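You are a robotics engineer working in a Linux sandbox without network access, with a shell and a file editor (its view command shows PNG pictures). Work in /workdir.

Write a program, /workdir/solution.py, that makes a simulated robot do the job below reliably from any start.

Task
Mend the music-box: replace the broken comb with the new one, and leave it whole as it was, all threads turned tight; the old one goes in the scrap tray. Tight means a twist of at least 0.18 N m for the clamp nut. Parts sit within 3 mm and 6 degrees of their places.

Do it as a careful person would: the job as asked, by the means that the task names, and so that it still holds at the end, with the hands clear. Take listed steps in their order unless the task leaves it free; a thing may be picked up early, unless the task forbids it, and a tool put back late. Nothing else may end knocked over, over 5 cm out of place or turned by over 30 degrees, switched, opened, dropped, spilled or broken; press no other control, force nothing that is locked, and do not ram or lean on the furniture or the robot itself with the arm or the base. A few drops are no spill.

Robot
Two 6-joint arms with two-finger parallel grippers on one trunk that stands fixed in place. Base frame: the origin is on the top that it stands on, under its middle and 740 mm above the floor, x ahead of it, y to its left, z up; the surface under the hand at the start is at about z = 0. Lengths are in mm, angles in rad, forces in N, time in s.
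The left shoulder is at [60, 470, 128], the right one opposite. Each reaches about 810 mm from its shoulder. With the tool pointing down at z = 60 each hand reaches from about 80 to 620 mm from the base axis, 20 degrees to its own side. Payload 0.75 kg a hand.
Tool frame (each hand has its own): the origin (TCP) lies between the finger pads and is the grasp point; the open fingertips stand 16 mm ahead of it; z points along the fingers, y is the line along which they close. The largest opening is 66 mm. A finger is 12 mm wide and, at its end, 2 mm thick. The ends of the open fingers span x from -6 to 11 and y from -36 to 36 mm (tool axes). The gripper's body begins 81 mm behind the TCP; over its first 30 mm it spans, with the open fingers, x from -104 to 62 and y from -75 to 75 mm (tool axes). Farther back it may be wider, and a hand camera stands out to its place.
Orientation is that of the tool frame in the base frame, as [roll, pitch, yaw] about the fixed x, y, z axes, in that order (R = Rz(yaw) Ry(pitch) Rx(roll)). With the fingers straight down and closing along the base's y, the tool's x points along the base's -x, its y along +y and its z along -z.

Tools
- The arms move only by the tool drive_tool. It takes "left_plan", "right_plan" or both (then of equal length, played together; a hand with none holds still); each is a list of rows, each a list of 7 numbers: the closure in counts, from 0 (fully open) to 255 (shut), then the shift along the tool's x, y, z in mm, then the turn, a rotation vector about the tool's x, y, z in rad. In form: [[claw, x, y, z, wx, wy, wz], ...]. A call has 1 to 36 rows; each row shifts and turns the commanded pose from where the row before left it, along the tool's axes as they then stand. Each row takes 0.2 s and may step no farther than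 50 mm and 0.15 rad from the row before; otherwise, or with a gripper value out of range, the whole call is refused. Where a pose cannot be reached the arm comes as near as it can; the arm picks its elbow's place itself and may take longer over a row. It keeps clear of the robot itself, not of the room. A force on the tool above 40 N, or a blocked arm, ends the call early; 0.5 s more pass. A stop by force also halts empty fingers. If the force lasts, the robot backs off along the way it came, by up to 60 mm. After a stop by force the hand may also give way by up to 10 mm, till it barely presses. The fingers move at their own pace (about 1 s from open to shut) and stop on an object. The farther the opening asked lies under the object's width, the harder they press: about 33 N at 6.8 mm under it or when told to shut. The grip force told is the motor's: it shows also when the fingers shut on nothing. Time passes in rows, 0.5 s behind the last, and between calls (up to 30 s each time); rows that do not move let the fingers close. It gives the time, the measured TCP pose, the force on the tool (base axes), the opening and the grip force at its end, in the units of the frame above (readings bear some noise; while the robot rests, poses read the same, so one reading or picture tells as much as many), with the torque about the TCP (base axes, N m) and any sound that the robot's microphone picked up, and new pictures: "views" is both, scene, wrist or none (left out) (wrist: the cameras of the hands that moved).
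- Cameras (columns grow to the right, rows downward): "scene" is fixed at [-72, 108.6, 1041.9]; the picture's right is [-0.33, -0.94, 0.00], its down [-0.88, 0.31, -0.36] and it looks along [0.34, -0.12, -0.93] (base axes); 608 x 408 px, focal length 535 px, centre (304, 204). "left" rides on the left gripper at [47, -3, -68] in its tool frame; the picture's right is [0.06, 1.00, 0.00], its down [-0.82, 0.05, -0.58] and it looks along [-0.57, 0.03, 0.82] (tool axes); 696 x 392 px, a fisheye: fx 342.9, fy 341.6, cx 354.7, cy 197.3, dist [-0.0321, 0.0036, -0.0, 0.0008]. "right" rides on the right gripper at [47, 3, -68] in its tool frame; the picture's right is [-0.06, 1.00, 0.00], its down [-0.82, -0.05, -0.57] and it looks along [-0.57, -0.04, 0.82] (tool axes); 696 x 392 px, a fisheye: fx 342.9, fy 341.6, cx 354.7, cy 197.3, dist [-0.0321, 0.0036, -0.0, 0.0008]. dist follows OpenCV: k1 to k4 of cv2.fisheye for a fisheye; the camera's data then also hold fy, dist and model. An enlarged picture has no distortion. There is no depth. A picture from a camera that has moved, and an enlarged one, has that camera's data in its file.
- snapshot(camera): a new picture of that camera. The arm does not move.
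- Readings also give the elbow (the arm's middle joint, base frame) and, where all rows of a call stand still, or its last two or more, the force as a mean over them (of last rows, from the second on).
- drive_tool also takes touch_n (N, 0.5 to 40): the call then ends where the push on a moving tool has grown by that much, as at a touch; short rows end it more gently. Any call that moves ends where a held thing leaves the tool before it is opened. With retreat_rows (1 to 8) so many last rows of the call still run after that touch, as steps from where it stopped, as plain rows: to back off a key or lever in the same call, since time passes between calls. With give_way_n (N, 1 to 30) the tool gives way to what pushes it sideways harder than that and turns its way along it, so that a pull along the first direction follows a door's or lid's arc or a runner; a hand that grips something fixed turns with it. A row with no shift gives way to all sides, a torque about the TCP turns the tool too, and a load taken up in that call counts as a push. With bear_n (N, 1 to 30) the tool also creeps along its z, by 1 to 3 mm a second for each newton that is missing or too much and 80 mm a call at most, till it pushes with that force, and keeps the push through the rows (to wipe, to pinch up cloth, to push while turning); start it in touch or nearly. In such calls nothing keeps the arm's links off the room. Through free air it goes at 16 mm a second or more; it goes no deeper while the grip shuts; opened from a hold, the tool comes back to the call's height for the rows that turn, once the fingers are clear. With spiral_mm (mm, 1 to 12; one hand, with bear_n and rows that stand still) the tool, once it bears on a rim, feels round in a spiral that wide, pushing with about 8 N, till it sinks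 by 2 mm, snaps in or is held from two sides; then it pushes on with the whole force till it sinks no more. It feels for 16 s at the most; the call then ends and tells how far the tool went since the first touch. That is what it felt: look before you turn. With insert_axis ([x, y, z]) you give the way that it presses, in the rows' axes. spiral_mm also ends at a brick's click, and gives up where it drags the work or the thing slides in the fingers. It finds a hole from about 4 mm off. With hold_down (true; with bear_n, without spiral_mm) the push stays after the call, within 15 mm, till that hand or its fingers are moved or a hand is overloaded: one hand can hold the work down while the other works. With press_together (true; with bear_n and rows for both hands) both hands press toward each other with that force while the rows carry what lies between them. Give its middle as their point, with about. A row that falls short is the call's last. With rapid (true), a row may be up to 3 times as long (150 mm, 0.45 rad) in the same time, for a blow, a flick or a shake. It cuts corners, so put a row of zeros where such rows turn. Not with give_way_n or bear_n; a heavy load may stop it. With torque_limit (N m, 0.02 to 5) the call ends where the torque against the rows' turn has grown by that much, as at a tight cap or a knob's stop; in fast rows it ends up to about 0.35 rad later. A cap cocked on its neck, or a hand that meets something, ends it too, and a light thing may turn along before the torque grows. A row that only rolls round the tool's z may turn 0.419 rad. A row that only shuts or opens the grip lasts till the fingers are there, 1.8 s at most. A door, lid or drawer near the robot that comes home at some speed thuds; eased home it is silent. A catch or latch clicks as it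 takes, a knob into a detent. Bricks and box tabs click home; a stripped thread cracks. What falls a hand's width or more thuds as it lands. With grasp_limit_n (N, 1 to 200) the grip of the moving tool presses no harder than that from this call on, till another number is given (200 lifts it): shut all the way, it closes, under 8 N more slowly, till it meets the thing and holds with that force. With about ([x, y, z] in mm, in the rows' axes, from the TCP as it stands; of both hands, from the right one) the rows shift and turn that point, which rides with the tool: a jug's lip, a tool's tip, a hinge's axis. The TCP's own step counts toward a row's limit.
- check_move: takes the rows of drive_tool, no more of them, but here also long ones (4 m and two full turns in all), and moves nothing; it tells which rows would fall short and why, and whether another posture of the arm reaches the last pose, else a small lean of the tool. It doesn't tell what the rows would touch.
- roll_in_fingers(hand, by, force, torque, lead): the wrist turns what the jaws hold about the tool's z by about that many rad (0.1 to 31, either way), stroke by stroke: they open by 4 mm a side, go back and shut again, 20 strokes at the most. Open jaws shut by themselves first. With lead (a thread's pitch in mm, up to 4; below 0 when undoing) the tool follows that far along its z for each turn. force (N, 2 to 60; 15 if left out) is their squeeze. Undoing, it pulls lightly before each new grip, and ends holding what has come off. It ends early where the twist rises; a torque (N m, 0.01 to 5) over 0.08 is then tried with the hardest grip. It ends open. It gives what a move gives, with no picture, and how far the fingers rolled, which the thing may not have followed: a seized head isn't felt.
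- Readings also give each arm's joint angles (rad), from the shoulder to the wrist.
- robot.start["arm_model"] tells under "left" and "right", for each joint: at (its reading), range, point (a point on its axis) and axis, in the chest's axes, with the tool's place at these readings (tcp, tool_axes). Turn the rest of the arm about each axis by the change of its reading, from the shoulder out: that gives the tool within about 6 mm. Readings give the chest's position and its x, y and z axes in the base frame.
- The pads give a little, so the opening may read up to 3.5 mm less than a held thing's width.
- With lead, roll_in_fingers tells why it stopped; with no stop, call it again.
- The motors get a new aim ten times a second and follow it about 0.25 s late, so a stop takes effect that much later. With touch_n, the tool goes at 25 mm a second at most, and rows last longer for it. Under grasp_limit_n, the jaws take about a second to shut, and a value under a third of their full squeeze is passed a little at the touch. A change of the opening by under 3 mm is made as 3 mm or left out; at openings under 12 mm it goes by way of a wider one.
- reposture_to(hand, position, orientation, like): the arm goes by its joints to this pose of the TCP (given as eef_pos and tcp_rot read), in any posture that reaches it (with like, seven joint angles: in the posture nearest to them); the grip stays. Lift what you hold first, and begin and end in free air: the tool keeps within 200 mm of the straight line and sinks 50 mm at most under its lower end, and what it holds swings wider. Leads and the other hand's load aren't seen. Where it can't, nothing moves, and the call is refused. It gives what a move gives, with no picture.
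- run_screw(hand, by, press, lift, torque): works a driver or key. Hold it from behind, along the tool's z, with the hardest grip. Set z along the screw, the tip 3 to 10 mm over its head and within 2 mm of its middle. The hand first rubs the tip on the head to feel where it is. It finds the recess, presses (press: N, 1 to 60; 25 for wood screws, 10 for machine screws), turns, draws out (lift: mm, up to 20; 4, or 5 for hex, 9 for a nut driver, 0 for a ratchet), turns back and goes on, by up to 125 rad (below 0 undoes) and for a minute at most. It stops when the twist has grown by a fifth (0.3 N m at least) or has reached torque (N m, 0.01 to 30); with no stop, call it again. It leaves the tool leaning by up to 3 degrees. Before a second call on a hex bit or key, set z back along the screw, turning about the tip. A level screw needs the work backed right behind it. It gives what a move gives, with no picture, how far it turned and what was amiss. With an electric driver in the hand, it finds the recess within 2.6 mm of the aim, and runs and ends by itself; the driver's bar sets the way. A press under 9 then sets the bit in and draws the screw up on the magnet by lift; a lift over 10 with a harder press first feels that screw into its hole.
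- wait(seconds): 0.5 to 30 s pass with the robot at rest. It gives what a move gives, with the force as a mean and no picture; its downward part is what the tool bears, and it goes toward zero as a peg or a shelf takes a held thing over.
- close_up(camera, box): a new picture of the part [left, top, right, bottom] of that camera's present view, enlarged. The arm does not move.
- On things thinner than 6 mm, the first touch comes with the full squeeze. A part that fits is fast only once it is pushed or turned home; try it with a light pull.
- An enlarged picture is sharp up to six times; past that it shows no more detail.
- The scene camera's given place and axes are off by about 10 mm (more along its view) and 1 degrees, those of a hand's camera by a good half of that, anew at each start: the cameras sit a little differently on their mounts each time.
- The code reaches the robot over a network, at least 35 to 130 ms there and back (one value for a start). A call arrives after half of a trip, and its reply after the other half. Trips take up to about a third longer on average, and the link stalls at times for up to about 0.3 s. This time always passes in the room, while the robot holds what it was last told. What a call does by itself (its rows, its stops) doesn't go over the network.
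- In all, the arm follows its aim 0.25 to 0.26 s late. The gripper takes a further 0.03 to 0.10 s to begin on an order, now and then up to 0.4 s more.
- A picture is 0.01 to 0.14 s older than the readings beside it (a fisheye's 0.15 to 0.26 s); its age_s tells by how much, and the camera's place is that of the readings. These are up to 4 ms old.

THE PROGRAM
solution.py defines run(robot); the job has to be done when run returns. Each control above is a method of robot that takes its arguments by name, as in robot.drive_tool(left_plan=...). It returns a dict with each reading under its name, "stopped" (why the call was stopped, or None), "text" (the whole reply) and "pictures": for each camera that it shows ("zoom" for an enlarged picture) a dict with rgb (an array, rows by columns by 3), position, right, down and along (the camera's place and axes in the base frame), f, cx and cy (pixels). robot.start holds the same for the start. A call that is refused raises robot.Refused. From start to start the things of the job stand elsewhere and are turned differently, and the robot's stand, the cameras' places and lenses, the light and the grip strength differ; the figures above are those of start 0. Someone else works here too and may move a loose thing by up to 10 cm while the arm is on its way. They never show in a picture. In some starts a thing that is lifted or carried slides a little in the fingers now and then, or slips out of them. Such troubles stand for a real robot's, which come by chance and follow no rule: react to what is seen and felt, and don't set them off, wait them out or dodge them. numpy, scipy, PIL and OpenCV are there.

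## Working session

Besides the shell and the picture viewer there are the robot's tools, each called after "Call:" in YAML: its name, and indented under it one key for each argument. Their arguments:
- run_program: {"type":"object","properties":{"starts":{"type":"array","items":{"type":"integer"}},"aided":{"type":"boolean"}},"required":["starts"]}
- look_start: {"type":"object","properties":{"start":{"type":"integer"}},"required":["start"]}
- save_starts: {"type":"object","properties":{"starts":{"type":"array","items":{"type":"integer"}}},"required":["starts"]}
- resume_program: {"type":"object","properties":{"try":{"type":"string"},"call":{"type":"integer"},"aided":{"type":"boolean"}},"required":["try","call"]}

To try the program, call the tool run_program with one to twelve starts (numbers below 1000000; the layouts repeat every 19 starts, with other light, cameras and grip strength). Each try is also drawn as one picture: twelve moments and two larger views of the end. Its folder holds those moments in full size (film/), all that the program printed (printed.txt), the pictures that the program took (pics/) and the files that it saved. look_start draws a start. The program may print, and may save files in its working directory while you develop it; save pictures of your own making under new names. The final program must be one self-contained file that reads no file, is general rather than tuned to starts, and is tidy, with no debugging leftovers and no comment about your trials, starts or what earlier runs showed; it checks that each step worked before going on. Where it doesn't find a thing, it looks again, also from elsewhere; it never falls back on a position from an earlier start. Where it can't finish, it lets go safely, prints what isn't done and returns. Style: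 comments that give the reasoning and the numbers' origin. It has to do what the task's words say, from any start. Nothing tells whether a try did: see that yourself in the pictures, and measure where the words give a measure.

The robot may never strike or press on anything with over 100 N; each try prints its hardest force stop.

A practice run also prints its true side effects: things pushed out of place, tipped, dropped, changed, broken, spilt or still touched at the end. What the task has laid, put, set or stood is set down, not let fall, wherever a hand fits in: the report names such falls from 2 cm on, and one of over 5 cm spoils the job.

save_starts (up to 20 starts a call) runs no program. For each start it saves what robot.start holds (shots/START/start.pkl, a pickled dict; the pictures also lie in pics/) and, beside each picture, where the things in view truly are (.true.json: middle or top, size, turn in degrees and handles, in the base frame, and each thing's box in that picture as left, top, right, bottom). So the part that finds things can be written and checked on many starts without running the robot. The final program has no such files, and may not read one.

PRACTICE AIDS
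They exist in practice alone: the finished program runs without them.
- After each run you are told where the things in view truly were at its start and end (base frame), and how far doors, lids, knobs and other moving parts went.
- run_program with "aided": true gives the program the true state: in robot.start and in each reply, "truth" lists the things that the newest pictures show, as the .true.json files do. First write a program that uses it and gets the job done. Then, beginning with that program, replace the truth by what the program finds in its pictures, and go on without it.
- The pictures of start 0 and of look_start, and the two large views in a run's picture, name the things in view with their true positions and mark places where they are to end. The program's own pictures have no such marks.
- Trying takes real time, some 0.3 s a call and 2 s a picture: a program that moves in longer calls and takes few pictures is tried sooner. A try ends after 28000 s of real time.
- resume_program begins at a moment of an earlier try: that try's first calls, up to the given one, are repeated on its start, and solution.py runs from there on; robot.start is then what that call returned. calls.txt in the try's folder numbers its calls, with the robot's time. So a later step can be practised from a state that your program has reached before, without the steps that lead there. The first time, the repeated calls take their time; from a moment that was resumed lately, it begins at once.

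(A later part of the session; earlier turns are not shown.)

```bash
cd /workdir && cat src/60_handling.py
```

```text
# ---------------------------------------------------------------- getting about, taking and putting

# From this height of the TCP a hand's camera takes in most of the box.
OVERVIEW = 200.0
ASIDES = ((0, 0), (0, 70), (0, -70), (-70, 0))
# The corners of the fingertips when they are open for a part.
TIP_SPOTS = np.array([[x, y, TIP] for x in (-8, 12) for y in (-24, 0, 24)], float)


# The lowest corners of the gripper's body.
BODY_SPOTS = np.array([[x, y, -81] for x in (-104, -20, 62) for y in (-75, 0, 75)], float)


def underside(part, pitch=20.0):
    """Points on a part's lower faces, that far apart at the most."""
    def spread(a, b):
        return np.linspace(a, b, math.ceil((b - a) / pitch) + 1)
    return np.array([[x, y, block[4]] for block in part.blocks for x in spread(*block[:2]) for y in spread(*block[2:4])])


def open_fingers(width):
    """Points on the fingers when they are open for a part of that width."""
    root, tip = FINGER[0], FINGER[1]
    return np.array([[x, side * (width / 2 + 5.5 + y), z] for k in (0, 0.15, 0.3, 0.6, 1) for _, back, z in [tip + k * (root - tip)]
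                     for x in (-2 - 12 * k, 3, 9 + 6 * k) for y in (0, back) for side in (-1, 1)])


class Handling(World):
    """The moves that every step is made of."""

    # Room under a hand on its way: this allows for the arm's sag and for a comb that droops.
    clearance = 18.0

    def obstacles(self, points, but):
        """For each block of the other things: the height of its top, and how far the points are beside it (or within it)."""
        for thing in self.things:
            if thing is not but and thing.known:
                x, y, _ = apply(inverse(thing.place), points).T
                for x0, x1, y0, y1, _, top in thing.bulk:
                    dx, dy = np.maximum(x0 - x, x - x1), np.maximum(y0 - y, y - y1)
                    beside = np.where((dx > 0) & (dy > 0), np.hypot(dx, dy), np.maximum(dx, dy))
                    yield apply(thing.place, np.column_stack([x.clip(x0, x1), y.clip(y0, y1), 0 * x + top]))[:, 2], beside

    def floor_under(self, points, but=None, margin=30.0):
        """The height of what stands under or near each point. The margin covers the readings' error."""
        return functools.reduce(np.maximum, (top * (beside < margin) for top, beside in self.obstacles(points, but)), np.zeros(len(points)))

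    def room(self, part, grip):
        """How much room the open fingers have round a part, up to 5 mm."""
        points = apply(part.tool_at(grip), open_fingers(part.width_at(grip)))
        if points[:, 2].min() < -1:
            return -20.0
        return min(5.0, *(np.maximum(beside, 3 * (points[:, 2] - top + 1)).min() for top, beside in self.obstacles(points, part)))

    def travel(self, hand, target):
        """Goes to a pose, with the other hand out of the way."""
        for other in self.hands:
            if other is not hand:
                self.rest(other)
        self.go(hand, target)

    def go(self, hand, target):
        """Goes to a pose over whatever lies between. A load is carried slowly and no higher than it must be."""
        part = self.load(hand)
        spots = np.concatenate([TIP_SPOTS, BODY_SPOTS] + ([apply(part.local, underside(part))] if part else []))
        target = hand.within_reach(target)
        way = [hand.tool, *map(hand.within_reach, hand.way_to(target)[1:])]
        ends = way[0][2, 3], target[2, 3]
        heights = []
        for place in way:
            points = apply(place, spots)
            needed = place[2, 3] + (self.floor_under(points, part) + self.clearance - points[:, 2]).max()
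            heights.append(max(needed, max(ends) if part is None else min(ends)))
        heights = [max(heights[max(k - 1, 0):k + 2]) for k in range(len(way))]
        way = [shift(z=z - place[2, 3]) @ place for z, place in zip(heights, way)] + [target]
        way = [hand.as_read(hand.within_reach(place)) for place in (way if part else way[:-2:2] + way[-2:])]
        stopped = hand.glide(way, *((21.0, 0.115) if part else (45.0, 0.14)))
        self.check_hold(hand)
        if stopped:
            # Whatever it met, it gets off it upward and keeps higher from now on.
            self.clearance += 10
            hand.nudge(z=40, step=8)
            raise Trouble(f'the {hand.side} arm was stopped on its way')
        if np.linalg.norm((hand.read - way[-1])[:3, 3]) > 30:
            raise Trouble(f'the {hand.side} arm has not got to the end of its way')

    def rest(self, hand):
        """Takes a hand out to its own side, clear of the other arm and of the scene camera's view."""
        target = downward([360, hand.shoulder[1], 250], math.pi)
        if np.linalg.norm(hand.read[:3, 3] - target[:3, 3]) > 40:
            self.go(hand, target)

    def hover_over(self, hand, point, heading, aside=(0, 0), height=OVERVIEW):
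        """The fingers leave the view clear from under the camera to 80 mm behind the TCP."""
        if np.hypot(*point[:2]) < 130:
            heading = math.atan2(point[1], point[0])
        target = shift(*aside) @ downward([*point[:2], height], heading) @ shift(25)
        # It keeps off the trunk and the leaflet.
        target[:2, 3] *= max(1, 150 / np.hypot(*target[:2, 3]))
        target[0, 3] = min(target[0, 3], 400)
        self.travel(hand, target)

    def find(self, hand, thing):
        """Sees a thing from where the hand is, or else from above and from round about."""
        if self.see(hand, thing):
            return
        heading = heading_of(hand.tool)
        for aside in ASIDES:
            self.hover_over(hand, thing.place[:3, 3], heading, aside)
            if self.see(hand, thing):
                return
        thing.lost_by = hand
        raise Trouble(f'the {thing.name} is not where it was')

    def lookouts(self, thing):
        """Takes a hand to one place after another from where a thing may show, and gives that hand and the place.

        First comes where the thing last was, then where the scene camera hints at it, and then the whole table.
        """
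        if thing.lost_by:
            hand, last = thing.lost_by, laid_flat(thing.place, 0)
            hand.open_to(OPENING)
            heading = heading_of(hand.tool)
            for aside in ASIDES:
                self.hover_over(hand, last[:3, 3], heading, aside)
                yield hand, last
        for hand in self.hands:
            self.rest(hand)
        hints = self.hints(thing)[:3]
        everywhere = [flat(x, y, math.pi / 2) for y in (-400, -250, -100, 100, 250, 400) for x in (220, 400)]
        for guess, aside in [(hint, aside) for aside in ASIDES[:3] for hint in hints] + [(spot, (0, 0)) for spot in everywhere]:
            hand = min(self.hands, key=lambda h: h.distance(guess[:3, 3]))
            # The picture is widest across the camera's side.
            across = min((guess @ downward([0, 0, 0], end * math.pi / 2) for end in (-1, 1)), key=lambda tool: abs(hand.roll_for(tool)))
            self.hover_over(hand, guess[:3, 3], heading_of(across), aside)
            yield hand, guess

    def locate(self, thing):
        """Finds a thing that stands on the table."""
        last = thing.local
        for hand, guess in self.lookouts(thing):
            thing.local, thing.seen_by = guess, None
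            if self.see_standing(hand, thing, self.without_others(self.look(hand), thing)):
                thing.lost_by = None
                return
            thing.local = last
        raise Trouble(f'the {thing.name} is nowhere to be seen')

    def retrieve(self, part):
        """Finds a part that has got away. What looks like it from above is then looked at from close by."""
        part.give(None)
        part.seen_by, tried = None, []
        for hand, last in self.lookouts(part):
            found = self.fallen(hand, part, last[:3, 3], 120, 2.0, tried)
            if found:
                middle = found[2][:3, 3]
                tried.append(found[2])
                height = max(middle[2] + (70 if isinstance(part, Nut) else 110), self.floor_under(middle[None], part, 60)[0] + 45)
                self.hover_over(hand, middle, heading_of(hand.tool), height=height)
                found = self.fallen(hand, part, middle, 20, 1.0)
            if found and found[0] > SURE + 0.05:
                self.settle(part, *found[1:])
                part.seen_by, part.lost_by = hand, None
                return
        raise Trouble(f'the {part.name} is nowhere to be seen')

    def fallen(self, hand, part, point, reach, step, but=()):
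        """The likeliest way in which a part lies near a point, by a new picture: its score, posture and place, or None."""
        view = self.look(hand)
        near = [thing for thing in (self.box, self.tray) if np.linalg.norm(thing.place[:2, 3] - point[:2]) < 260]
        any(self.see_standing(hand, thing, view) for thing in near)
        for other in self.things:
            if other is not part and other.known and type(other) is type(part):
                view = view.without(other.place, other.blocks)
        found, doubt = [], [10, 10, 8, 0.1, 0.1, 0.1]
        for posture in part.postures:
            part.lie(posture)
            for height in (2, 25, 45, 62) if self.box in near else (2,):
                fits = self.sweep(view, part, np.r_[point[:2], height], reach, part.headings(), step, doubt)
                if posture == 1:
                    # Seen edge on, a nut's two sides are easily mixed up.
                    fits += [fit([(view, self.model(part))], f.place @ flat(0, 0, math.pi), doubt, WIDE) for f in fits[:2]]
                # Of two fits that are as good, the one that leans less is the likelier.
                found += [(f.score - 0.2 * tilt_of(f.place), posture, f.place) for f in fits if self.may_be(view, part, f)
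                          and self.can_lie(part, f.place) and all(apart(f.place, other) > 15 for other in but)]
        found.sort(key=lambda f: -f[0])
        self.note(hand, 'fallen', part, found)
        return found[0] if found else None

    def lies_free(self, part, place):
        return not self.floor_under(apply(place, underside(part, 5)), part, 4).any()

    def can_lie(self, part, place):
        """Whether a part at this place is neither in the air nor within something, and has something to lean on if it leans."""
        points = apply(place, underside(part, 5))
        over = points[:, 2] - self.floor_under(points, part, 1)
        return over.min() < 15 and np.median(over) > -15 and tilt_of(place) < (0.25 if self.lies_free(part, place) else 0.9)

    def settle(self, part, posture, place):
        """Works out what a part that was seen at this place lies on."""
        part.lie(posture)
        place = facing_as_before(part, place)
        floors = self.floor_under(apply(place, underside(part, 5)), part, 1)
        height = floors[floors < place[2, 3] + 6].max(initial=0)
        level = tilt_of(place) < (0.15 if isinstance(part, Nut) else 0.07) and abs(place[2, 3] - height) < 6
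        if level and not height or self.lies_free(part, place):
            part.give(None, laid_flat(place, 0))
        else:
            holder = min((self.box, self.tray), key=lambda thing: apart(thing.place, place) - 50 * (thing is self.box))
            part.give(holder, inverse(holder.place) @ (laid_flat(place, height) if level else place))

    def line_up(self, hand, thing, aim, miss, rounds=6):
        """Brings the hand to the pose aim(), looking at the thing after each move, till miss() is under 1 or the rounds are up."""
        for _ in range(12):
            self.find(hand, thing)
            target = aim()
            if hand.strain(target, 0) > 1.01:
                raise Trouble(f"the {thing.name} is out of the {hand.side} hand's reach")
            off = as_twist(inverse(target) @ hand.tool)
            if np.linalg.norm(off[:2]) > 20 or abs(off[2]) > 50 or abs(off[5]) > 0.2:
                self.travel(hand, shift(z=30) @ target)
                continue
            rounds -= 1
            # The demands ease as the rounds go by.
            if miss(off) < 1 + 0.1 * (5 - rounds) or rounds < 0:
                return
            # Each approach scatters anew, so a small error is only made up in part.
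            hand.approach(target, 1.0 if np.linalg.norm(off[:3]) > 3 else 0.7)
        raise Trouble(f'the {hand.side} hand does not get to the {thing.name}')

    def reach_for(self, hand, part, grip):
        """Puts the open fingers round a part."""
        part.width = part.width_at(grip)
        hand.open_to(part.width + 11)
        first_look = part.tool_at(grip)
        if part.on_studs and not isinstance(part, Nut):
            # Seen along its length the box only tells where it is by its end, so the first look is from out there.
            first_look = first_look @ shift(120 - abs(grip[0, 3]))
        if apart(first_look, hand.tool) > 40 or part.holder is None:
            height = OVERVIEW if part.holder else 100 if isinstance(part, Nut) else 150
            self.travel(hand, shift(z=height - first_look[2, 3]) @ first_look)
        # A comb's ledge is come at from outside.
        outside = shift(6 if isinstance(part, Comb) else 0)
        askew = 0.3 if not part.swing else 0.06 if isinstance(part, Nut) else 0.015
        self.line_up(hand, part, lambda: shift(z=15) @ part.tool_at(grip) @ outside,
                     lambda off: np.abs(off / [1.5, 1.0, 4, 0.02, 0.02, askew]).max())
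        if isinstance(part, Comb):
            self.nestle(hand, part, grip)
            return
        for gain in (1.0, 0.6):
            high = (hand.tool - part.tool_at(grip))[2, 3]
            if high > 1.2 and hand.nudge(z=-gain * high, step=3, touch_n=10.0):
                hand.nudge(z=2)
                break
        self.note(hand, 'down', part, as_twist(inverse(part.tool_at(grip)) @ hand.tool))

    def nestle(self, hand, comb, grip):
        """Slides a finger's flank up to the teeth's plate.

        The tips stay off the table: touching, they would jam. Coming in too high, the flank would ride up on the plate.
        """
        hand.creep(comb.place @ grip @ shift(5, 0, -1.5), step=3)
        for attempt in range(8):
            if not self.see(hand, comb):
                raise Trouble(f'the {comb.name} does not show between the fingers')
            off = as_twist(inverse(comb.place @ grip) @ hand.tool)
            self.note(hand, 'nestle', comb, off)
            if attempt and off[0] < 0.7 and abs(off[1]) < 2.2 and (-1.3 if off[0] > -0.4 else -0.7) < off[2] < 1.1 or attempt == 7:
                return
            # Small corrections would overshoot, if the joints were led through the whole of their drag.
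            hand.creep(comb.place @ grip @ shift(-0.5 if off[0] < 0 else -1.2, off[1] / 2, 0.2), 0.7 if attempt else 1.0, step=2)

    def shut_on(self, hand, part, grip):
        """Grips a part, and measures how it sits in the fingers."""
        hand.open_to(0)
        gap = hand.gap
        # On a comb's ledge the jaws read within 0.7 mm, unless a finger has jammed.
        if abs(gap - part.width) > (0.85 if isinstance(part, Comb) else 2.5):
            self.let_go(hand, part)
            part.lost_by = None if part.on_studs else hand
            raise Trouble(f'the jaws shut to {gap:.1f} mm on the {part.name}')
        # A part that is pushed against the studs would jam on them.
        hand.relax()
        part.give(hand)
        if isinstance(part, Nut):
            # The jaws centre a nut and square it up.
            part.local = shift(z=part.local[2, 3] - inverse(grip)[2, 3]) @ inverse(grip)
        part.as_gripped = part.local
        self.look(hand)

    def take(self, hand, part, grip):
        """Picks a part up, clear of what is round it. A comb that hangs badly is put back while it is still low."""
        part.failed.append((hand, grip))
        self.reach_for(hand, part, grip)
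        holder, place, on_studs = part.holder, part.place, part.on_studs
        self.shut_on(hand, part, grip)
        # Wrenched round by over 1.3 degrees, a comb binds on the studs. That is hard to see, so a third try goes ahead anyway.
        if isinstance(part, Comb) and on_studs and len(part.failed) < 3 and abs(turn_vector(part.local @ grip)[2]) > 0.023:
            part.give(holder, inverse(holder.place) @ place)
            self.let_go(hand, part)
            raise Trouble(f'the {part.name} is not square in the fingers')
        self.lift(hand, 12)
        self.look(hand)
        # A comb that is well pinched hangs within a degree or two.
        if isinstance(part, Comb) and np.abs(turn_vector(part.local @ grip)[1:]).max() > 0.05:
            self.set_down(hand, place, holder)
            part.lost_by = hand if tilt_of(place) > 0.07 else None
            raise Trouble(f'the {part.name} does not hang well in the fingers')
        # Its far end may droop or hang on a stud, so each stage is measured.
        for _ in range(5):
            points = apply(part.place, underside(part, 5))
            wanted = 12 + (self.floor_under(points, part, 10) - points[:, 2]).max()
            if wanted < 4:
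                break
            self.lift(hand, min(wanted, 26))
            self.look(hand)
        part.failed.clear()

    def lift(self, hand, height):
        hand.creep(shift(z=height) @ hand.tool, step=2.5)
        self.check_hold(hand)

    def let_go(self, hand, part):
        """Opens the jaws and takes them up and away."""
        hand.open_to(part.width + 12)
        hand.creep(hand.tool @ shift(3 if isinstance(part, Comb) else 0, 0, -6), step=3)
        hand.nudge(z=26, step=9)

    def foot(self, hand):
        """The height of the load's underside where the fingers hold it."""
        part = self.load(hand)
        return apply(part.place, apply(inverse(part.local), [0, 0, TIP]) * [1, 1, 0])[2]

    def lower(self, hand, height, highest):
        """Goes down till the load's foot is at that height, or meets something.

        The joints' friction can pass for a touch. So one that comes above the highest likely height has to come thrice.
        """
        early = 0
        for _ in range(5):
            way = self.foot(hand) - height
            if way < 0.6:
                break
            # 6 N lie just over what the joints' friction adds to the reading during a steady descent.
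            stopped = hand.nudge(z=-way, step=1.0, touch_n=6.0)
            self.check_hold(hand)
            early += bool(stopped)
            if stopped and (self.foot(hand) < highest or early == 3):
                break

    def set_down(self, hand, place, holder=None):
        """Lowers the load from just above onto its place, and lets go."""
        part = self.load(hand)
        self.lower(hand, place[2, 3] - 15, place[2, 3] + 5)
        self.note(hand, 'set down', part, np.array([self.foot(hand) - place[2, 3]]))
        lies = laid_flat(part.place, place[2, 3])
        part.give(holder)
        part.place, part.seen_by = lies, hand
        self.let_go(hand, part)

    def ways(self, part, places):
        """The hands and grips that serve a part at all these places, easiest first."""
        options = [(max(hand.strain(place @ grip) for place in places), hand, grip) for hand in self.hands for grip in part.grips]
        return [(hand, grip) for strain, hand, grip in sorted(options, key=lambda option: option[0]) if strain < 1]

    def ways_out(self, part):
        """The hands and grips that can take a part from where it lies. Room for the fingers counts more than ease,
        and one that has failed thrice makes way for the others."""
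        options = [(hand.strain(part.tool_at(grip)), self.room(part, grip), hand, grip)
                   for hand in self.hands for grip in part.holds() if hand.strain(part.tool_at(grip), 0) < 1]
        options.sort(key=lambda o: o[0] + (o[0] > 1) - o[1] / 5 + 1.5 * (part.misses(*o[2:]) // 3))
        return [(hand, grip) for _, room, hand, grip in options if room > options[0][1] - 2]

    def is_bare(self, points, but, margin):
        """Whether a hand can work low over these points. The trunk, the arms' feet and the leaflet stand round the table."""
        return (np.hypot(*points[:, :2].T).min() > 110 and points[:, 0].max() < 420 and np.abs(points[:, 1]).max() < 540
                and min(hand.distance(point) for hand in self.hands for point in points) > 130
                and np.all(self.floor_under(points, but, margin) <= np.maximum(points[:, 2] - 15, 0)))

    def free_spot(self, part, ways, suits=None):
        """The nearest place on the bare table that suits and to which one of these hands and grips can take a part, with that way."""
        now = part.place
        spots = [flat(x, y, heading_of(now) + turned) for x in range(110, 331, 20) for y in range(-440, 441, 20)
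                 for turned in np.radians(range(-180, 180, 20))]
        spots.sort(key=lambda spot: apart(spot, now) + 60 * abs(wrap(heading_of(spot) - heading_of(now))))
        outline = np.concatenate([underside(part), *(apply(grip, TIP_SPOTS) for grip in part.grips)])
        for margin, ease in ((40, 0.92), (25, 0.97), (10, 1.02)):
            for spot in spots:
                points, tcps = apply(spot, outline), apply(spot, [grip[:3, 3] for grip in part.grips])
                # The gripper reaches 105 mm from the TCP, and must keep off the trunk, the arms' feet and the leaflet.
                if np.hypot(*tcps[:, :2].T).min() < 175 or tcps[:, 0].max() > 315 or points[:, 0].max() > 350:
                    continue
                if min(hand.distance(tcp) for hand in self.hands for tcp in tcps) < 200 or self.floor_under(points, part, margin).any():
                    continue
                able = next(((hand, grip) for hand, grip in ways if hand.strain(spot @ grip) < ease), None)
                if able and (suits is None or suits(spot, ease)):
                    return spot, *able
        raise Trouble(f'there is no room to put the {part.name} down')

    def put_at(self, hand, spot):
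        part = self.load(hand)
        self.travel(hand, shift(z=22) @ spot @ inverse(part.local))
        self.set_down(hand, spot)
        if isinstance(part, Nut):
            # It may have toppled.
            part.lost_by = hand
            self.retrieve(part)
        else:
            self.find(hand, part)

    def shift_to(self, part, suits):
        spot, hand, grip = self.free_spot(part, self.ways_out(part), suits)
        self.take(hand, part, grip)
        self.put_at(hand, spot)

    def lay_aside(self, part, onward):
        """Puts a part on the table, at a spot from which it can be taken to one of the onward places."""
        self.shift_to(part, lambda spot, ease: any(
            hand.strain(spot @ grip) < ease for place in onward for hand, grip in self.ways(part, [spot, place])))

    def turner(self, nut, spot, ease=1.0):
        """The hand that has reach and room to give a nut at this spot a quarter turn, or None.

        The hand slants across its arm. Slanting along it, the wrist would straighten and flip over.
        """
        first = spot @ nut.turning_grip()
        tools = [first, first @ twist([0, 0, 0, 0, -math.pi / 2, 0])]
        if self.is_bare(np.concatenate([apply(tool, BODY_SPOTS) for tool in tools]), nut, 15):
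            for hand in self.hands:
                if 0.9 < abs(hand.roll_for(first)) < 2.0 and max(map(hand.strain, tools)) < ease:
                    return hand
        return None

    def stand_up(self, nut):
        """Turns a fallen nut upright on the table, a quarter turn at a time."""
        for _ in range(6):
            if not nut.posture:
                return
            if nut.posture == 2 and nut.holder is None:
                # On its face it can be taken from any side.
                nut.local = max((nut.local @ flat(0, 0, turned) for turned in np.radians(range(0, 360, 20))),
                                key=lambda spot: self.turner(nut, spot) is not None)
            hand = nut.holder is None and self.turner(nut, nut.place)
            if not hand:
                self.shift_to(nut, lambda spot, ease: self.turner(nut, spot, ease - 0.05))
                continue
            spot, shape = nut.place, nut.shape
            self.take(hand, nut, nut.turning_grip())
            nut.lie(nut.posture - 1)
            nut.local = nut.as_gripped = nut.local @ shape @ inverse(nut.shape)
            self.put_at(hand, spot)
        raise Trouble(f'the {nut.name} does not stand upright')

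    def bring(self, part, places):
        """Takes a part in a hand and grip that serve for one of these places; if none does, by way of the table."""
        def options():
            if not part.swing:
                part.local = part.local @ flat(0, 0, heading_of(places[0]) - heading_of(part.place))
            return [(hand, grip, place) for place in places for hand, grip in self.ways(part, [part.place, place])
                    if self.room(part, grip) > -1 and part.misses(hand, grip) < 3]
        if not options() or isinstance(part, Nut) and tilt_of(part.local) > 0.1:
            self.lay_aside(part, places)
        if not options() or part.posture:
            raise Trouble(f'the {part.name} cannot be taken as it lies')
        hand, grip, place = min(options(), key=lambda o: max(o[0].strain(o[2] @ o[1]), o[0].strain(part.place @ o[1])))
        self.take(hand, part, grip)
        return hand, grip, place

    def free_hands(self):
        """Sets down what a hand still holds, and gets empty fingers clear of what they were at."""
        for hand in self.hands:
            part = self.load(hand)
            if part:
                grip = inverse(part.local)
                self.put_at(hand, self.free_spot(part, [(hand, grip)])[0])
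            elif hand.tool[2, 3] < 120:
                hand.open_to(36)
                hand.nudge(z=30, step=6)

    def recover(self):
        self.free_hands()
        for thing in self.things:
            if thing.lost_by:
                (self.retrieve if isinstance(thing, Part) else self.locate)(thing)
```

```bash
cd /workdir && cat src/70_job.py
```

```text
# ---------------------------------------------------------------- the job

# The thread's pitch, and how far a nut travels on it.
PITCH, THREAD = 1.0, 6.0
# A stroke of the wrist runs from this roll to its opposite.
STROKE = 2.3
# The 0.18 N m asked for and a third more, as the reckoned torque is rough. The pads slip at about 0.35 N m, and
# they then walk off the nut, so they must not be asked for that much.
TIGHT = 0.24
ATTEMPTS = 12


class Job(Handling):

    def get_ready(self):
        """Finds everything before anything is taken apart."""
        for hand in self.hands:
            self.rest(hand)
        for hand in self.hands:
            if not hand.calibrated:
                hand.calibrate()
        for thing in (self.box, self.tray, self.new):
            if not thing.known:
                self.locate(thing)

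    def way_to_nut(self, nut):
        ways = self.ways(nut, [nut.place, self.box.place @ nut.rest])
        if not ways:
            raise Trouble(f"the {nut.name} is out of the hands' reach")
        return ways[0]

    def regrip(self, hand, nut, roll):
        """Takes a new grip on a nut at that roll of the wrist."""
        hand.open_to(nut.width + 12)
        hand.roll(roll - hand.roll_for(hand.read))
        off = (nut.place @ nut.grips[0] - hand.tool)[:3, 3]
        self.note(hand, 'regrip', nut, off)
        # Each stroke centres the hand on the nut, so only a drift in height has to be made up.
        if abs(off[2]) > 2:
            hand.nudge(z=math.copysign(1.2, off[2]))
        hand.open_to(0)
        if abs(hand.gap - nut.width) > 2.5:
            raise Trouble(f'the jaws shut to {hand.gap:.1f} mm on the {nut.name}')

    def stroke(self, hand, nut, roll, **options):
        """Turns a nut till the wrist is at that roll. Tells how far it went and whether the torque stopped it."""
        start = hand.roll_for(hand.read)
        stopped = hand.roll(roll - start, rise=PITCH * (roll - start) / math.tau, **options)
        turned = hand.roll_for(hand.read) - start
        nut.local = shift(z=PITCH * turned / math.tau) @ nut.local
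        self.note(hand, 'stroke', nut, np.r_[turned, nut.raised, hand.gap])
        if hand.gap < nut.width - 4 or stopped and 'torque' not in stopped:
            raise Trouble(f'the fingers have come off the {nut.name}')
        return abs(turned), bool(stopped)

    def comes_off(self, hand):
        """Pulls at a nut, with too little force to move the box. Friction alone reads as up to 9 N while the arm rises."""
        start, told = hand.read[2, 3], hand.aim[2, 3]
        while hand.reading('force')[2] > -13 and hand.aim[2, 3] - told < 22:
            hand.nudge(z=2.5, step=1.25)
            self.note(hand, 'pull', self.box, np.r_[hand.read[2, 3] - start])
            if hand.read[2, 3] - start > 3.5:
                return True
        hand.nudge(z=hand.read[2, 3] - hand.aim[2, 3], step=3)
        return False

    def unscrew(self, hand, nut):
        """Turns a nut off its stud, and ends holding it."""
        hand.relax()
        for _ in range(15):
            self.regrip(hand, nut, -STROKE)
            if nut.raised < THREAD - 1:
                self.stroke(hand, nut, STROKE)
                continue
            # A nut that is pressed down sticks at the end of its thread.
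            hand.nudge(z=3)
            self.stroke(hand, nut, STROKE, torque_limit=TIGHT)
            if nut.raised < THREAD + 0.3:
                hand.nudge(z=-3)
            elif self.comes_off(hand):
                nut.give(hand, inverse(nut.grips[0]))
                nut.as_gripped = nut.local
                self.lift(hand, 10)
                return
        raise Trouble(f'the {nut.name} does not come off')

    def take_off(self, nut):
        if not nut.on_studs:
            # One that has fallen on the box or into the tray must not stay in the way.
            if nut.holder and np.linalg.norm((nut.place - self.box.place @ nut.rest)[:3, 3]) > 15:
                self.lay_aside(nut, [self.box.place @ nut.seat])
            return
        hand, grip = self.way_to_nut(nut)
        self.reach_for(hand, nut, grip)
        self.unscrew(hand, nut)

        def over_rest(height):
            return shift(z=height) @ self.box.place @ nut.rest @ inverse(nut.local)
        self.travel(hand, over_rest(50))
        self.line_up(hand, self.box, lambda: over_rest(12), lambda off: np.abs(off / [3, 3, 5, 0.03, 0.03, 0.3]).max())
        self.set_down(hand, self.box.place @ nut.rest, self.box)
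        self.find(hand, nut)

    def take_off_bar(self):
        if self.bar.holder is self.box:
            self.lay_aside(self.bar, [self.box.place @ BAR_SEAT])

    def scrap(self):
        comb = self.old
        if comb.holder is not self.tray or tilt_of(comb.local) > 0.1:
            spots = [flat(0, 0, turned, TRAY_FLOOR) @ shift(0, 5) for turned in (0, math.pi)]
            hand, grip, place = self.bring(comb, [self.tray.place @ spot for spot in spots])
            # The fingers need room at the end where they hold it.
            spot = inverse(self.tray.place) @ place @ shift(-7 * np.sign(grip[0, 3]))

            def over_tray(height):
                return shift(z=height) @ self.tray.place @ spot @ inverse(comb.local)
            self.travel(hand, over_tray(95) @ shift(45))
            self.line_up(hand, self.tray, lambda: over_tray(35), lambda off: np.abs(off / [4, 4, 8, 0.04, 0.04, 0.05]).max())
            self.set_down(hand, self.tray.place @ spot, self.tray)
            self.find(hand, comb)

    def hole_miss(self, part, seat):
        """How far the worse of a held part's holes is from where it would be on that seat."""
        holes = apply(inverse(part.seat), [[end * STUD_X, STUD_Y, part.seat[2, 3]] for end in (-1, 1)])
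        if isinstance(part, Nut):
            holes = np.zeros((1, 3))
        miss = apply(inverse(self.box.place) @ part.place, holes) - apply(seat, holes)
        self.note(part.holder, 'holes', part, miss.ravel())
        return np.linalg.norm(miss[:, :2], axis=1).max()

    def hold_over_studs(self, hand, part, seat):
        def hover():
            return self.box.place @ shift(z=STUD_TOP + 4 - seat[2, 3]) @ seat @ inverse(part.local)
        self.line_up(hand, self.box, hover, lambda off: max(self.hole_miss(part, seat) / 0.7, abs(off[2]) / 2.5))

    def thread_on(self, hand, part):
        """Lowers the held comb or bar over the studs onto its seat.

        The holes leave half a millimetre, and the pictures can be off by one more. What sight leaves over is found by feel.
        """
        height = part.seat[2, 3]

        def is_down():
            self.see(hand, self.box)
            return self.hole_miss(part, part.seat) < 2.5 and part.place[2, 3] < height + 3.5

        for _ in range(3):
            self.hold_over_studs(hand, part, part.seat)
            self.lower(hand, height - 4, STUD_TOP + 1.5)
            if height + 3.5 < self.foot(hand) < STUD_TOP - 4:
                self.lower(hand, height - 4, STUD_TOP)
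            if is_down():
                return
            hand.feel_down()
            if is_down():
                return
            self.lift(hand, STUD_TOP + 8 - self.foot(hand))
        raise Trouble(f'the {part.name} does not go onto the studs')

    def mount(self, part):
        if not part.seated:
            hand, grip, seat = self.bring(part, [self.box.place @ part.seat])
            self.travel(hand, shift(z=96 - seat[2, 3]) @ seat @ inverse(part.local) @ shift(120 - abs(grip[0, 3])))
            self.thread_on(hand, part)
            part.give(self.box, part.seat)
            self.let_go(hand, part)
            self.find(hand, part)
        if not part.seated:
            raise Trouble(f'the {part.name} is not right down on its seat')

    def start_thread(self, hand, nut):
        """Sets the held nut on its stud and gives it a first turn. The jaws stay shut till a pull shows that it has caught.

        The stud's tip finds the hole from 2 mm off. A miss is most likely along the camera's view, the box's y.
        """
        for aside in ((0, 0), (0, 1.2), (0, -1.2), (0, 0), (1.2, 0), (-1.2, 0)):
            self.hold_over_studs(hand, nut, shift(*aside) @ nut.seat)
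            self.lower(hand, nut.seat[2, 3] + THREAD - 4, STUD_TOP + 1.5)
            # A nut that stands on the stud's tip is 2 mm higher than one that has gone on. Pressing would cock it.
            self.see(hand, self.box)
            self.note(hand, 'touch', nut, (inverse(self.box.place @ nut.seat) @ nut.place)[:3, 3])
            if nut.place[2, 3] > nut.seat[2, 3] + THREAD + 1.7:
                hand.nudge(z=8)
                continue
            hand.nudge(z=-2)
            angle = max(-1.5, 0.1 - ROLL_LIMIT - hand.roll_for(hand.read))
            hand.roll(angle, step=0.2, torque_limit=TIGHT)
            self.check_hold(hand)
            if not self.comes_off(hand):
                nut.give(self.box, shift(z=THREAD + PITCH * angle / math.tau) @ nut.seat)
                return
            hand.nudge(z=6)
            hand.roll(-angle)
        raise Trouble(f'the {nut.name} does not catch on its thread')

    def screw_down(self, hand, nut):
        """Turns a nut in till the torque stops the hand."""
        for _ in range(12):
            self.regrip(hand, nut, STROKE)
            # A stop comes a quarter of a second late, so the last turn is made slowly.
            if self.stroke(hand, nut, -STROKE, step=0.15 if nut.raised < 1.6 else 0.35, torque_limit=TIGHT)[1]:
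                return
        raise Trouble(f'the {nut.name} does not get tight')

    def screw_on(self, nut):
        if nut.on_studs:
            hand, grip = self.way_to_nut(nut)
        else:
            self.stand_up(nut)
            hand, grip, seat = self.bring(nut, [self.box.place @ nut.seat])
            self.travel(hand, shift(z=28) @ seat @ inverse(nut.local))
            self.start_thread(hand, nut)
            self.screw_down(hand, nut)
            self.let_go(hand, nut)
        # It is tight if it is seen on its seat, and a new, well centred grip meets the torque at once.
        for _ in range(4):
            self.travel(hand, shift(z=25) @ nut.place @ grip)
            self.reach_for(hand, nut, grip)
            seated = nut.seated
            hand.open_to(0)
            turned, stopped = self.stroke(hand, nut, hand.roll_for(hand.read) - 0.7, step=0.06, torque_limit=TIGHT)
            if not stopped:
                self.screw_down(hand, nut)
            self.let_go(hand, nut)
            if stopped and seated:
                return
        raise Trouble(f'the {nut.name} does not go down to the bar')

    def steps(self):
        return [('find the box, the tray and the new comb', self.get_ready),
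                *[(f'take off the {nut.name}', functools.partial(self.take_off, nut)) for nut in self.nuts],
                ('take off the clamp bar', self.take_off_bar),
                ('put the broken comb in the scrap tray', self.scrap),
                ('fit the new comb', functools.partial(self.mount, self.new)),
                ('put back the clamp bar', functools.partial(self.mount, self.bar)),
                *[(f'tighten the {nut.name}', functools.partial(self.screw_on, nut)) for nut in self.nuts[::-1]]]

    def persist(self, step, recover):
        """Each step starts from what is known of the things, so after a mishap it can be tried anew. Tells whether it got done."""
        for attempt in range(ATTEMPTS):
            try:
                if attempt:
                    recover()
                step()
                return True
            except Exception as trouble:
                # A refused call, or sums that fail on an odd picture, are mishaps like any other.
                print(f'Trouble: {trouble}.')
        return False

    def withdraw(self):
        """Leaves the hands empty and clear of the work."""
        self.free_hands()
        for hand in self.hands:
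            self.rest(hand)


def run(robot):
    job = Job(robot)
    to_do = job.steps()
    while to_do and job.persist(to_do[0][1], job.recover):
        to_do.pop(0)
    job.persist(job.withdraw, job.free_hands)
    print('Not done: ' + '; '.join(name for name, _ in to_do) + '.' if to_do else 'The music-box is mended.')
```

```bash
cd /workdir && cat dev/xlib.py dev/x9.py dev/x23.py dev/x24.py dev/why.py dev/dv.py dev/lg.sh dev/cp.sh dev/ed.py; grep -il "leant\|lean" runs/045*/printed.txt; ls runs | tail -12; sh dev/build.sh; wc solution.py
```

```text
import pickle,sys
np.set_printoptions(precision=2,suppress=True,linewidth=220)
def things(r):
    d={}
    for t in r.get('truth',[]): d.setdefault(t['name'],[]).append(t)
    return d
def true_place(T,name,k=0):
    t=T[name][k];return flat(t['centre'][0],t['centre'][1],math.radians(t['yaw']),t['foot_top_z'][0])
def six(m): return np.r_[m[:3,3],turn_vector(m)*57.3]
def diff(a,b): return np.r_[a[:3,3]-b[:3,3],turn_vector(a[:3,:3]@b[:3,:3].T)*57.3]
LOG=open('log.txt','w')
def log(*a): LOG.write(' '.join(map(str,a))+'\n');LOG.flush()
def say(h,tag,p=log):
    p(f"{tag} t={h.readings['time']} tool={h.tool[:3,3]} F={h.reading('force')} T={h.reading('wrist_torque')} gap={h.gap} gf={h.reading('grasp_force')} stop={h.readings['stopped']}")
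META=[]
def dump(): pickle.dump(META,open('meta.pkl','wb'))
def state(w):
    who=lambda x: None if x is None else x.side if isinstance(x,Hand) else 'box' if isinstance(x,Box) else 'tray'
    return [(who(t.holder),t.local,who(t.seen_by),getattr(t,'as_gripped',None),getattr(t,'posture',0),who(t.lost_by)) for t in w.things]
def restore(w,st):
    W={None:None,'tray':w.tray,'box':w.box,'left':w.left,'right':w.right}
    for t,(h,l,s,g,*e) in zip(w.things,st):
        t.holder=W[h];t.local=l;t.seen_by=W[s];t.as_gripped=g
        if e and isinstance(t,Part): t.lie(e[0])
class Counted:
    def __init__(s,robot,n=0): s.r=robot;s.n=n;s.start=robot.start;s.Refused=robot.Refused
    def __getattr__(s,k):
        f=getattr(s.r,k)
        def g(**a):
            s.n+=1;r=f(**a)
            extra=[l for l in r['text'].split('\n') if l and not l.startswith(('stops so far','left_','right_','time','chest','left joints','right joints','Picture','picture'))]
            if k not in('snapshot','close_up') and extra: log('   [%d %s]'%(s.n,k),' | '.join(extra).replace('the commanded pose','CP').replace('the force on the tool changed by as much as was asked','TOUCH')[:170])
            return r
        return g
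def checkpoint(name,w,**extra):
    r=w.left.robot
    d=dict(n=r.n,st={k:v for k,v in w.left.readings.items() if k!='pictures'},hands=[{k:v for k,v in vars(h).items() if k not in('robot','readings')} for h in w.hands],things=state(w),extra=extra)
    pickle.dump(d,open(f'cp_{name}.pkl','wb'));log('CHECKPOINT',name,r.n)
def begin(robot,cls):
    if 'CP' in globals():
        import base64;d=pickle.loads(base64.b64decode(CP));robot=Counted(robot,d['n']);st=d['st'];st.update(robot.start);robot.start=st
        w=cls(robot);restore(w,d['things'])
        for h,v in zip(w.hands,d["hands"]):vars(h).update(v)
        return w,d['extra']
    return cls(Counted(robot)),{}
def tr(h,*names,p=log):
    p('   truth',[(t['name'],t['centre'],t['yaw'],t['tilt']) for t in h.readings.get('truth',[]) if any(n in t['name'] for n in names) and 'centre' in t])
_hlook=Hand.look
def _l(h):
    v=_hlook(h);META.append(dict(n=h.robot.n,side=h.side,pic=v.picture,camera=v.camera,clear=np.packbits(h.without_fingers(v).clear),tool=h.tool,read=h.read,mount=h.mount,gap=h.gap,truth=h.readings.get('truth'),fits=[]));return v
Hand.look=_l

def _note(w,h,tag,t,f):
    if tag=='fallen':
        META[-1]['things']=state(w);META[-1]['fallen']=(w.things.index(t),f[:8]);META[-1]['box']=w.box.place
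        log(f'  #{len(META)-1} fallen {h.side[0]} {t.name}',*[f'| {s:.2f} p{k} {p[:3,3].round(0)} h{heading_of(p)*57.3:.0f} t{tilt_of(p)*57.3:.0f}' for s,k,p in f[:3]]);tr(h,t.name.split()[-1]);return
    if not isinstance(f,Fit):
        log(f'  {tag} {t.name}',f if tag!='nestle' and tag!='down' else f*[1,1,1,57,57,57],'F',h.reading('force'),'T',h.reading('wrist_torque'),'z',round(h.tool[2,3],1));return
    META[-1]['things']=state(w);META[-1]['fits'].append((w.things.index(t),f.place,f.score))
    head=f'  #{len(META)-1} t={h.readings["time"]:.0f} {tag} {h.side[0]} {t.name} {f.score:.2f} n={f.count}'
    if tag=='held':
        g=min(t.grips+([t.turning_grip()] if isinstance(t,Nut) else []),key=lambda g:np.linalg.norm(six(g@t.local)))
        log(head,six(inverse(g)@inverse(f.place)@h.tool).round(1),'gap',h.gap)
    elif tag=='fallen': log(head,six(f.place).round(1));tr(h,t.name.split()[-1])
    elif tag=='part': log(head,six(inverse(w.box.place@t.seat)@f.place).round(1))
    else: log(head,'d',diff(inverse(f.place)@h.tool,inverse(t.place)@h.tool).round(1),'tcp',(inverse(f.place)@h.tool)[:3,3].round(1),'sp',(f.spread[:3]).round(2))
World.note=_note
import traceback,builtins
def run(robot):
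    w,X=begin(robot,Job);steps=w.steps()
    def p(*a):
        builtins.print(f'[{k}@{w.left.robot.n}]',*a);log('!!!!',*a)
        if sys.exc_info()[0] not in(None,Trouble): log(traceback.format_exc());builtins.print('   ^^^ BUG')
    globals()['print']=p
    try:
        for k,(name,step) in enumerate(steps):
            if k<X.get('k',0): continue
            checkpoint(str(k),w,k=k);log('=====',k,name)
            if not w.persist(step,w.recover): print('GAVE UP');break
            tr(w.left,'comb','bar','nut','box')
        else: print('DONE')
        w.persist(w.withdraw,w.free_hands)
    except Exception as e:
        print('CRASH',repr(e));log(traceback.format_exc())
    finally: dump()
import traceback,builtins
def run(robot):
    w,X=begin(robot,Job);steps=w.steps()
    def p(*a):
        builtins.print(f'[{k}@{w.left.robot.n}]',*a);log('!!!!',*a)
        if sys.exc_info()[0] not in(None,Trouble): log(traceback.format_exc());builtins.print('   ^^^ BUG')
    globals()['print']=p
    try:
        k=X.get('k',0)
        if 'MUTATE' in globals(): MUTATE(w)
        for k,(name,step) in enumerate(steps):
            if k<X.get('k',0): continue
            if k>globals().get('LAST',9): break
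            if any(t.lost_by for t in w.things): w.persist(w.recover,lambda:None)
            checkpoint(str(k),w,k=k);log('=====',k,name)
            if not w.persist(step,w.recover): print('GAVE UP');break
            tr(w.left,'comb','bar','nut','box')
        else: print('DONE')
        w.persist(w.withdraw,w.free_hands)
    except Exception as e:
        print('CRASH',repr(e));log(traceback.format_exc())
    finally: dump()

def MUTATE(w):
    """forced drops, one in each of steps 3..6, at a random share of the first loaded way"""
    rng=np.random.default_rng(int(abs(w.left.read[0,3]*1000+w.right.read[1,3]*77))+globals().get('SEED',0))
    glide=Hand.glide;done=set()
    def g(h,poses,*steps):
        part=w.load(h)
        if part and not isinstance(part,Nut):
            key=(part.name,w.new.seated)
            if key not in done and steps:
                done.add(key);k=max(1,int(rng.uniform(0.15,1.05)*len(poses)))
                glide(h,poses[:k],*steps)
                if k>=len(poses): h.nudge(*(rng.normal(0,4,2)),-10)
                a=(inverse(w.box.place)@part.place)
                print('FORCED DROP',part.name,k,len(poses),'box frame',a[:3,3].round(),round(heading_of(a)*57.3))
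                h.open_to(h.gap+7);h.open_to(0)
                return None
        return glide(h,poses,*steps)
    Hand.glide=g
LAST=6
exec(open('dev/dv.py').read())
Job.note=lambda *a:None
def last_world(run,i=-1):
    M=pickle.load(open(f'runs/{run}/meta.pkl','rb'));x=[m for m in M if 'things' in m][i];w=world(x);return w,x
if __name__=='__main__':
  for run,name in (('045_start0','old'),('045_start2','old'),('045_start8','old'),('045_start11','new')):
    w,x=last_world(run);p=getattr(w,name)
    if 'fallen' in x: w.settle(p,*x['fallen'][1][0][1:]);p.lost_by=None
    print(run,p.holder and p.holder.name,'world',six(p.place),'box',six(inverse(w.box.place)@p.place),'tray',six(inverse(w.tray.place)@p.place)[:3])
    print('  truth',[(t['centre'],t['yaw'],t['tilt']) for t in x['truth'] if t['name']==p.name])
    for h in w.hands:
        for g in p.holds():
            t=p.tool_at(g);print('  ',h.side,g[0,3],f'strain {h.strain(t):.2f} {h.strain(t,0):.2f} room {w.room(p,g):.1f} roll {h.roll_for(t):.2f}',np.round([l[0] for l in h.limits(t)],2),'tipz',apply(t,open_fingers(24.5))[:,2].min().round(1))
    print('  ways_out',[(h.side,g[0,3]) for h,g in w.ways_out(p)])
import sys,glob,pickle,json
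sys.path.insert(0,'/workdir/dev')
for _f in sorted(glob.glob('/workdir/src/*.py')): exec(compile(open(_f).read(),_f,'exec'))
from mont import mont
np.set_printoptions(precision=2,suppress=True,linewidth=200)
def load(f):
    c=json.load(open(f[:-4]+'.json'));c['rgb']=cv2.imread(f)[...,::-1].copy();return c
def metas():
    for f in sorted(glob.glob('runs/009_start*/meta.pkl')):
        yield int(f.split('start')[1].split('/')[0]),pickle.load(open(f,'rb'))
def draw(view,items,scale=2,crop=None,text='',gamma=1.0):
    im=view.picture['rgb'][...,::-1].copy()
    if gamma!=1: im=(255*(im/255.)**gamma).astype(np.uint8)
    im[view.clear==0]=im[view.clear==0]*.8+np.array([40,0,0])
    im=cv2.resize(im,None,fx=scale,fy=scale,interpolation=cv2.INTER_CUBIC)
    for model,place in items:
        e=model(view.eye(place))
        if not len(e): continue
        at,n=view.trace(place,e);off,fd=view.find_edges(at,n,e.kind,1.5);sh=view.shows(at)
        for u,o,f,s in zip(at,off,fd,sh):
            if s: cv2.circle(im,tuple(int(round(v*16)) for v in (u+.5)*scale-.5),int(16*max(1,scale*.6)),(0,255,0) if f and abs(o)<1 else (255,0,255),-1,cv2.LINE_AA,4)
    if crop: im=im[int(crop[1]*scale):int(crop[3]*scale),int(crop[0]*scale):int(crop[2]*scale)].copy()
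    cv2.putText(im,text,(4,16),0,.5,(255,0,0),2)
    return im
def true_place(T,name,k=0):
    t=T[name][k];return flat(t['centre'][0],t['centre'][1],math.radians(t['yaw']),t['foot_top_z'][0])
def meta(run):
    out=[]
    for x in pickle.load(open(f'runs/{run}/meta.pkl','rb')):
        v=View(x['pic'],x['camera']);v.clear=np.unpackbits(x['clear'])[:v.clear.size].reshape(v.clear.shape);x['view']=v;out.append(x)
    return out
def six(m): return np.r_[m[:3,3],turn_vector(m)*57.3]
def mkthings(comb='old',bar=True,nuts=(-1,1),parked=()):
    box=Thing('box',box_edges,[BED,*WORKS]);box.local=np.eye(4);T=[box]
    if comb:
        c=Thing('comb',functools.partial(comb_edges,LESS_RED|DARKER if comb=='old' else WARMER|DARKER),[COMB_BACK,COMB_TEETH]);c.give(box,COMB_SEAT);T.append(c)
    if bar:
        c=Thing('bar',bar_edges,[BAR]);c.give(box,BAR_SEAT);T.append(c)
    for e in nuts:
        c=Thing('nut',nut_edges,[NUT]);c.give(box,NUT_SEATS[e]);T.append(c)
    return T

def getp(k):
    return globals()[k] if isinstance(k,str) else globals()[k[0]][k[1]]
def setp(k,v):
    if isinstance(k,str): globals()[k]=v;return
    b=list(globals()[k[0]]);b[k[1]]=v
    if len(k)>2: b[k[2]]=-v
    globals()[k[0]]=tuple(b)
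def bundle(items,free,reaches=(3,2,1.5,1.5),doubt=(20,20,20,.06,.06,.06)):
    """items: [views,model,place]; dims are module constants"""
    nud=np.diag([.01]*3+[1e-4]*3);nf=len(free)
    for reach in reaches:
        H=np.eye(nf)*.05;g=np.zeros(nf);keep=[];tot=good=0;ss=[]
        for vs,m,p in items:
            R=[]
            for v in vs:
                eye=v.eye(p);e0=m(eye);sel=v.shows(v.seen(p,e0.points));e=e0[sel]
                if len(e)<5: continue
                at,n=v.trace(p,e);off,fd=v.find_edges(at,n,e.kind,reach)
                Jp=np.stack([((v.seen(p@twist(k),e.points)-at)*n).sum(1)/k.sum() for k in nud],1);Jd=[]
                for k in free:
                    o=getp(k);setp(k,o+1e-5);e1=m(eye);setp(k,o)
                    Jd.append(((v.seen(p,e1.points[sel])-at)*n).sum(1)/1e-5 if len(e1)==len(e0) else np.zeros(len(e)))
                R.append((Jp,np.array(Jd).T,off,fd,fd*e.weight/(1+(off/(.35*reach))**2)**2))
            Jp,Jd,off,fd,w=(np.concatenate(c) for c in zip(*R))
            A=Jp.T@(w[:,None]*Jp)+np.diag(np.array(doubt)**-2.)*.5;B=Jp.T@(w[:,None]*Jd);b=Jp.T@(w*off)
            H+=Jd.T@(w[:,None]*Jd)-B.T@np.linalg.solve(A,B);g+=Jd.T@(w*off)-B.T@np.linalg.solve(A,b)
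            keep.append((A,B,b));tot+=len(off);good+=(fd&(abs(off)<1)).sum();ss+=list(abs(off[fd]))
        d=np.linalg.solve(H,g)
        for k,x in zip(free,d):setp(k,getp(k)+x)
        for it,k in zip(items,keep): it[2]=it[2]@twist(np.linalg.solve(k[0],k[2]-k[1]@d))
        print(reach,round(good/tot,3),round(np.median(ss),3),{str(k):round(float(getp(k)),2) for k in free})
class _R:
    def __init__(s): s.start=pickle.load(open('/workdir/shots/0/start.pkl','rb'))
def world(x):
    w=Job(_R())
    for t,(h,l,*_) in zip(w.things,x['things']): t.holder={None:None,'tray':w.tray,'box':w.box,'left':w.left,'right':w.right}[h];t.local=l
    for t,e in zip(w.things,x['things']):
        if len(e)>4:
            t.lost_by=e[5]
            if isinstance(t,Part): t.lie(e[4])
    class H: place=x['tool']
    for t in w.things:
        if t.holder is getattr(w,x['side']): t.holder=H
    return w
def show(run,idx,scale=1.,crop=None,gamma=1.):
    M=meta(run);out=[]
    for i in idx:
        if i>=len(M): continue
        x=M[i];items=[];v=x['view']
        if 'things' in x:
            w=world(x);items=[(w.model(w.things[k]),p) for k,p,_ in x['fits']]
        out.append(draw(v,items,scale,crop,text=f"{run} #{i} "+' '.join(f'{s:.2f}' for *_,s in x['fits']),gamma=gamma))
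    return out
#!/bin/sh
# lg.sh RUN FROM TO : compact log of steps FROM..TO
awk "/===== $2/{p=1} /===== $(($3+1))/{p=0} p" /workdir/runs/$1/log.txt | sed 's/music-box/box/; s/clamp //; s/   */ /g; s/\[ /[/g; s/ sp \[.*//; s/stops so far: [0-9]*, the hardest at [0-9]* N//; s/-0\. /0 /g; s/\. / /g' | grep -vE '^ truth|^CHECK|^ \[[0-9]+ [a-z_]+\] *$' | cut -c1-160
#!/bin/sh
# cp.sh runs/NNN/cp_x.pkl : append the checkpoint to solution.py
python - "$1" <<'P'
import sys,base64,pickle
b=open(sys.argv[1],'rb').read();open('/workdir/solution.py','a').write('\nCP=%r\n'%base64.b64encode(b));print('resume at call',pickle.loads(b)['n'])
P
def rep(f,a,b):
    s=open(f).read();assert s.count(a)==1,(f,a,s.count(a));open(f,'w').write(s.replace(a,b))
def cut(f,a,b,new):
    s=open(f).read();assert s.count(a)==1,(f,a,s.count(a));i=s.index(a);j=s.index(b,i) if b else len(s);open(f,'w').write(s[:i]+new+s[j:])
G,V,M,H,S,A,J=('/workdir/src/'+n+'.py' for n in('10_geometry','20_vision','30_models','40_hand','50_sight','60_handling','70_job'))
039_start37
040_start29
041_start29
042_start29
043_start29
044_start33
045_start0
045_start11
045_start15
045_start2
045_start3
045_start8
 1934 12054 93712 solution.py
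```

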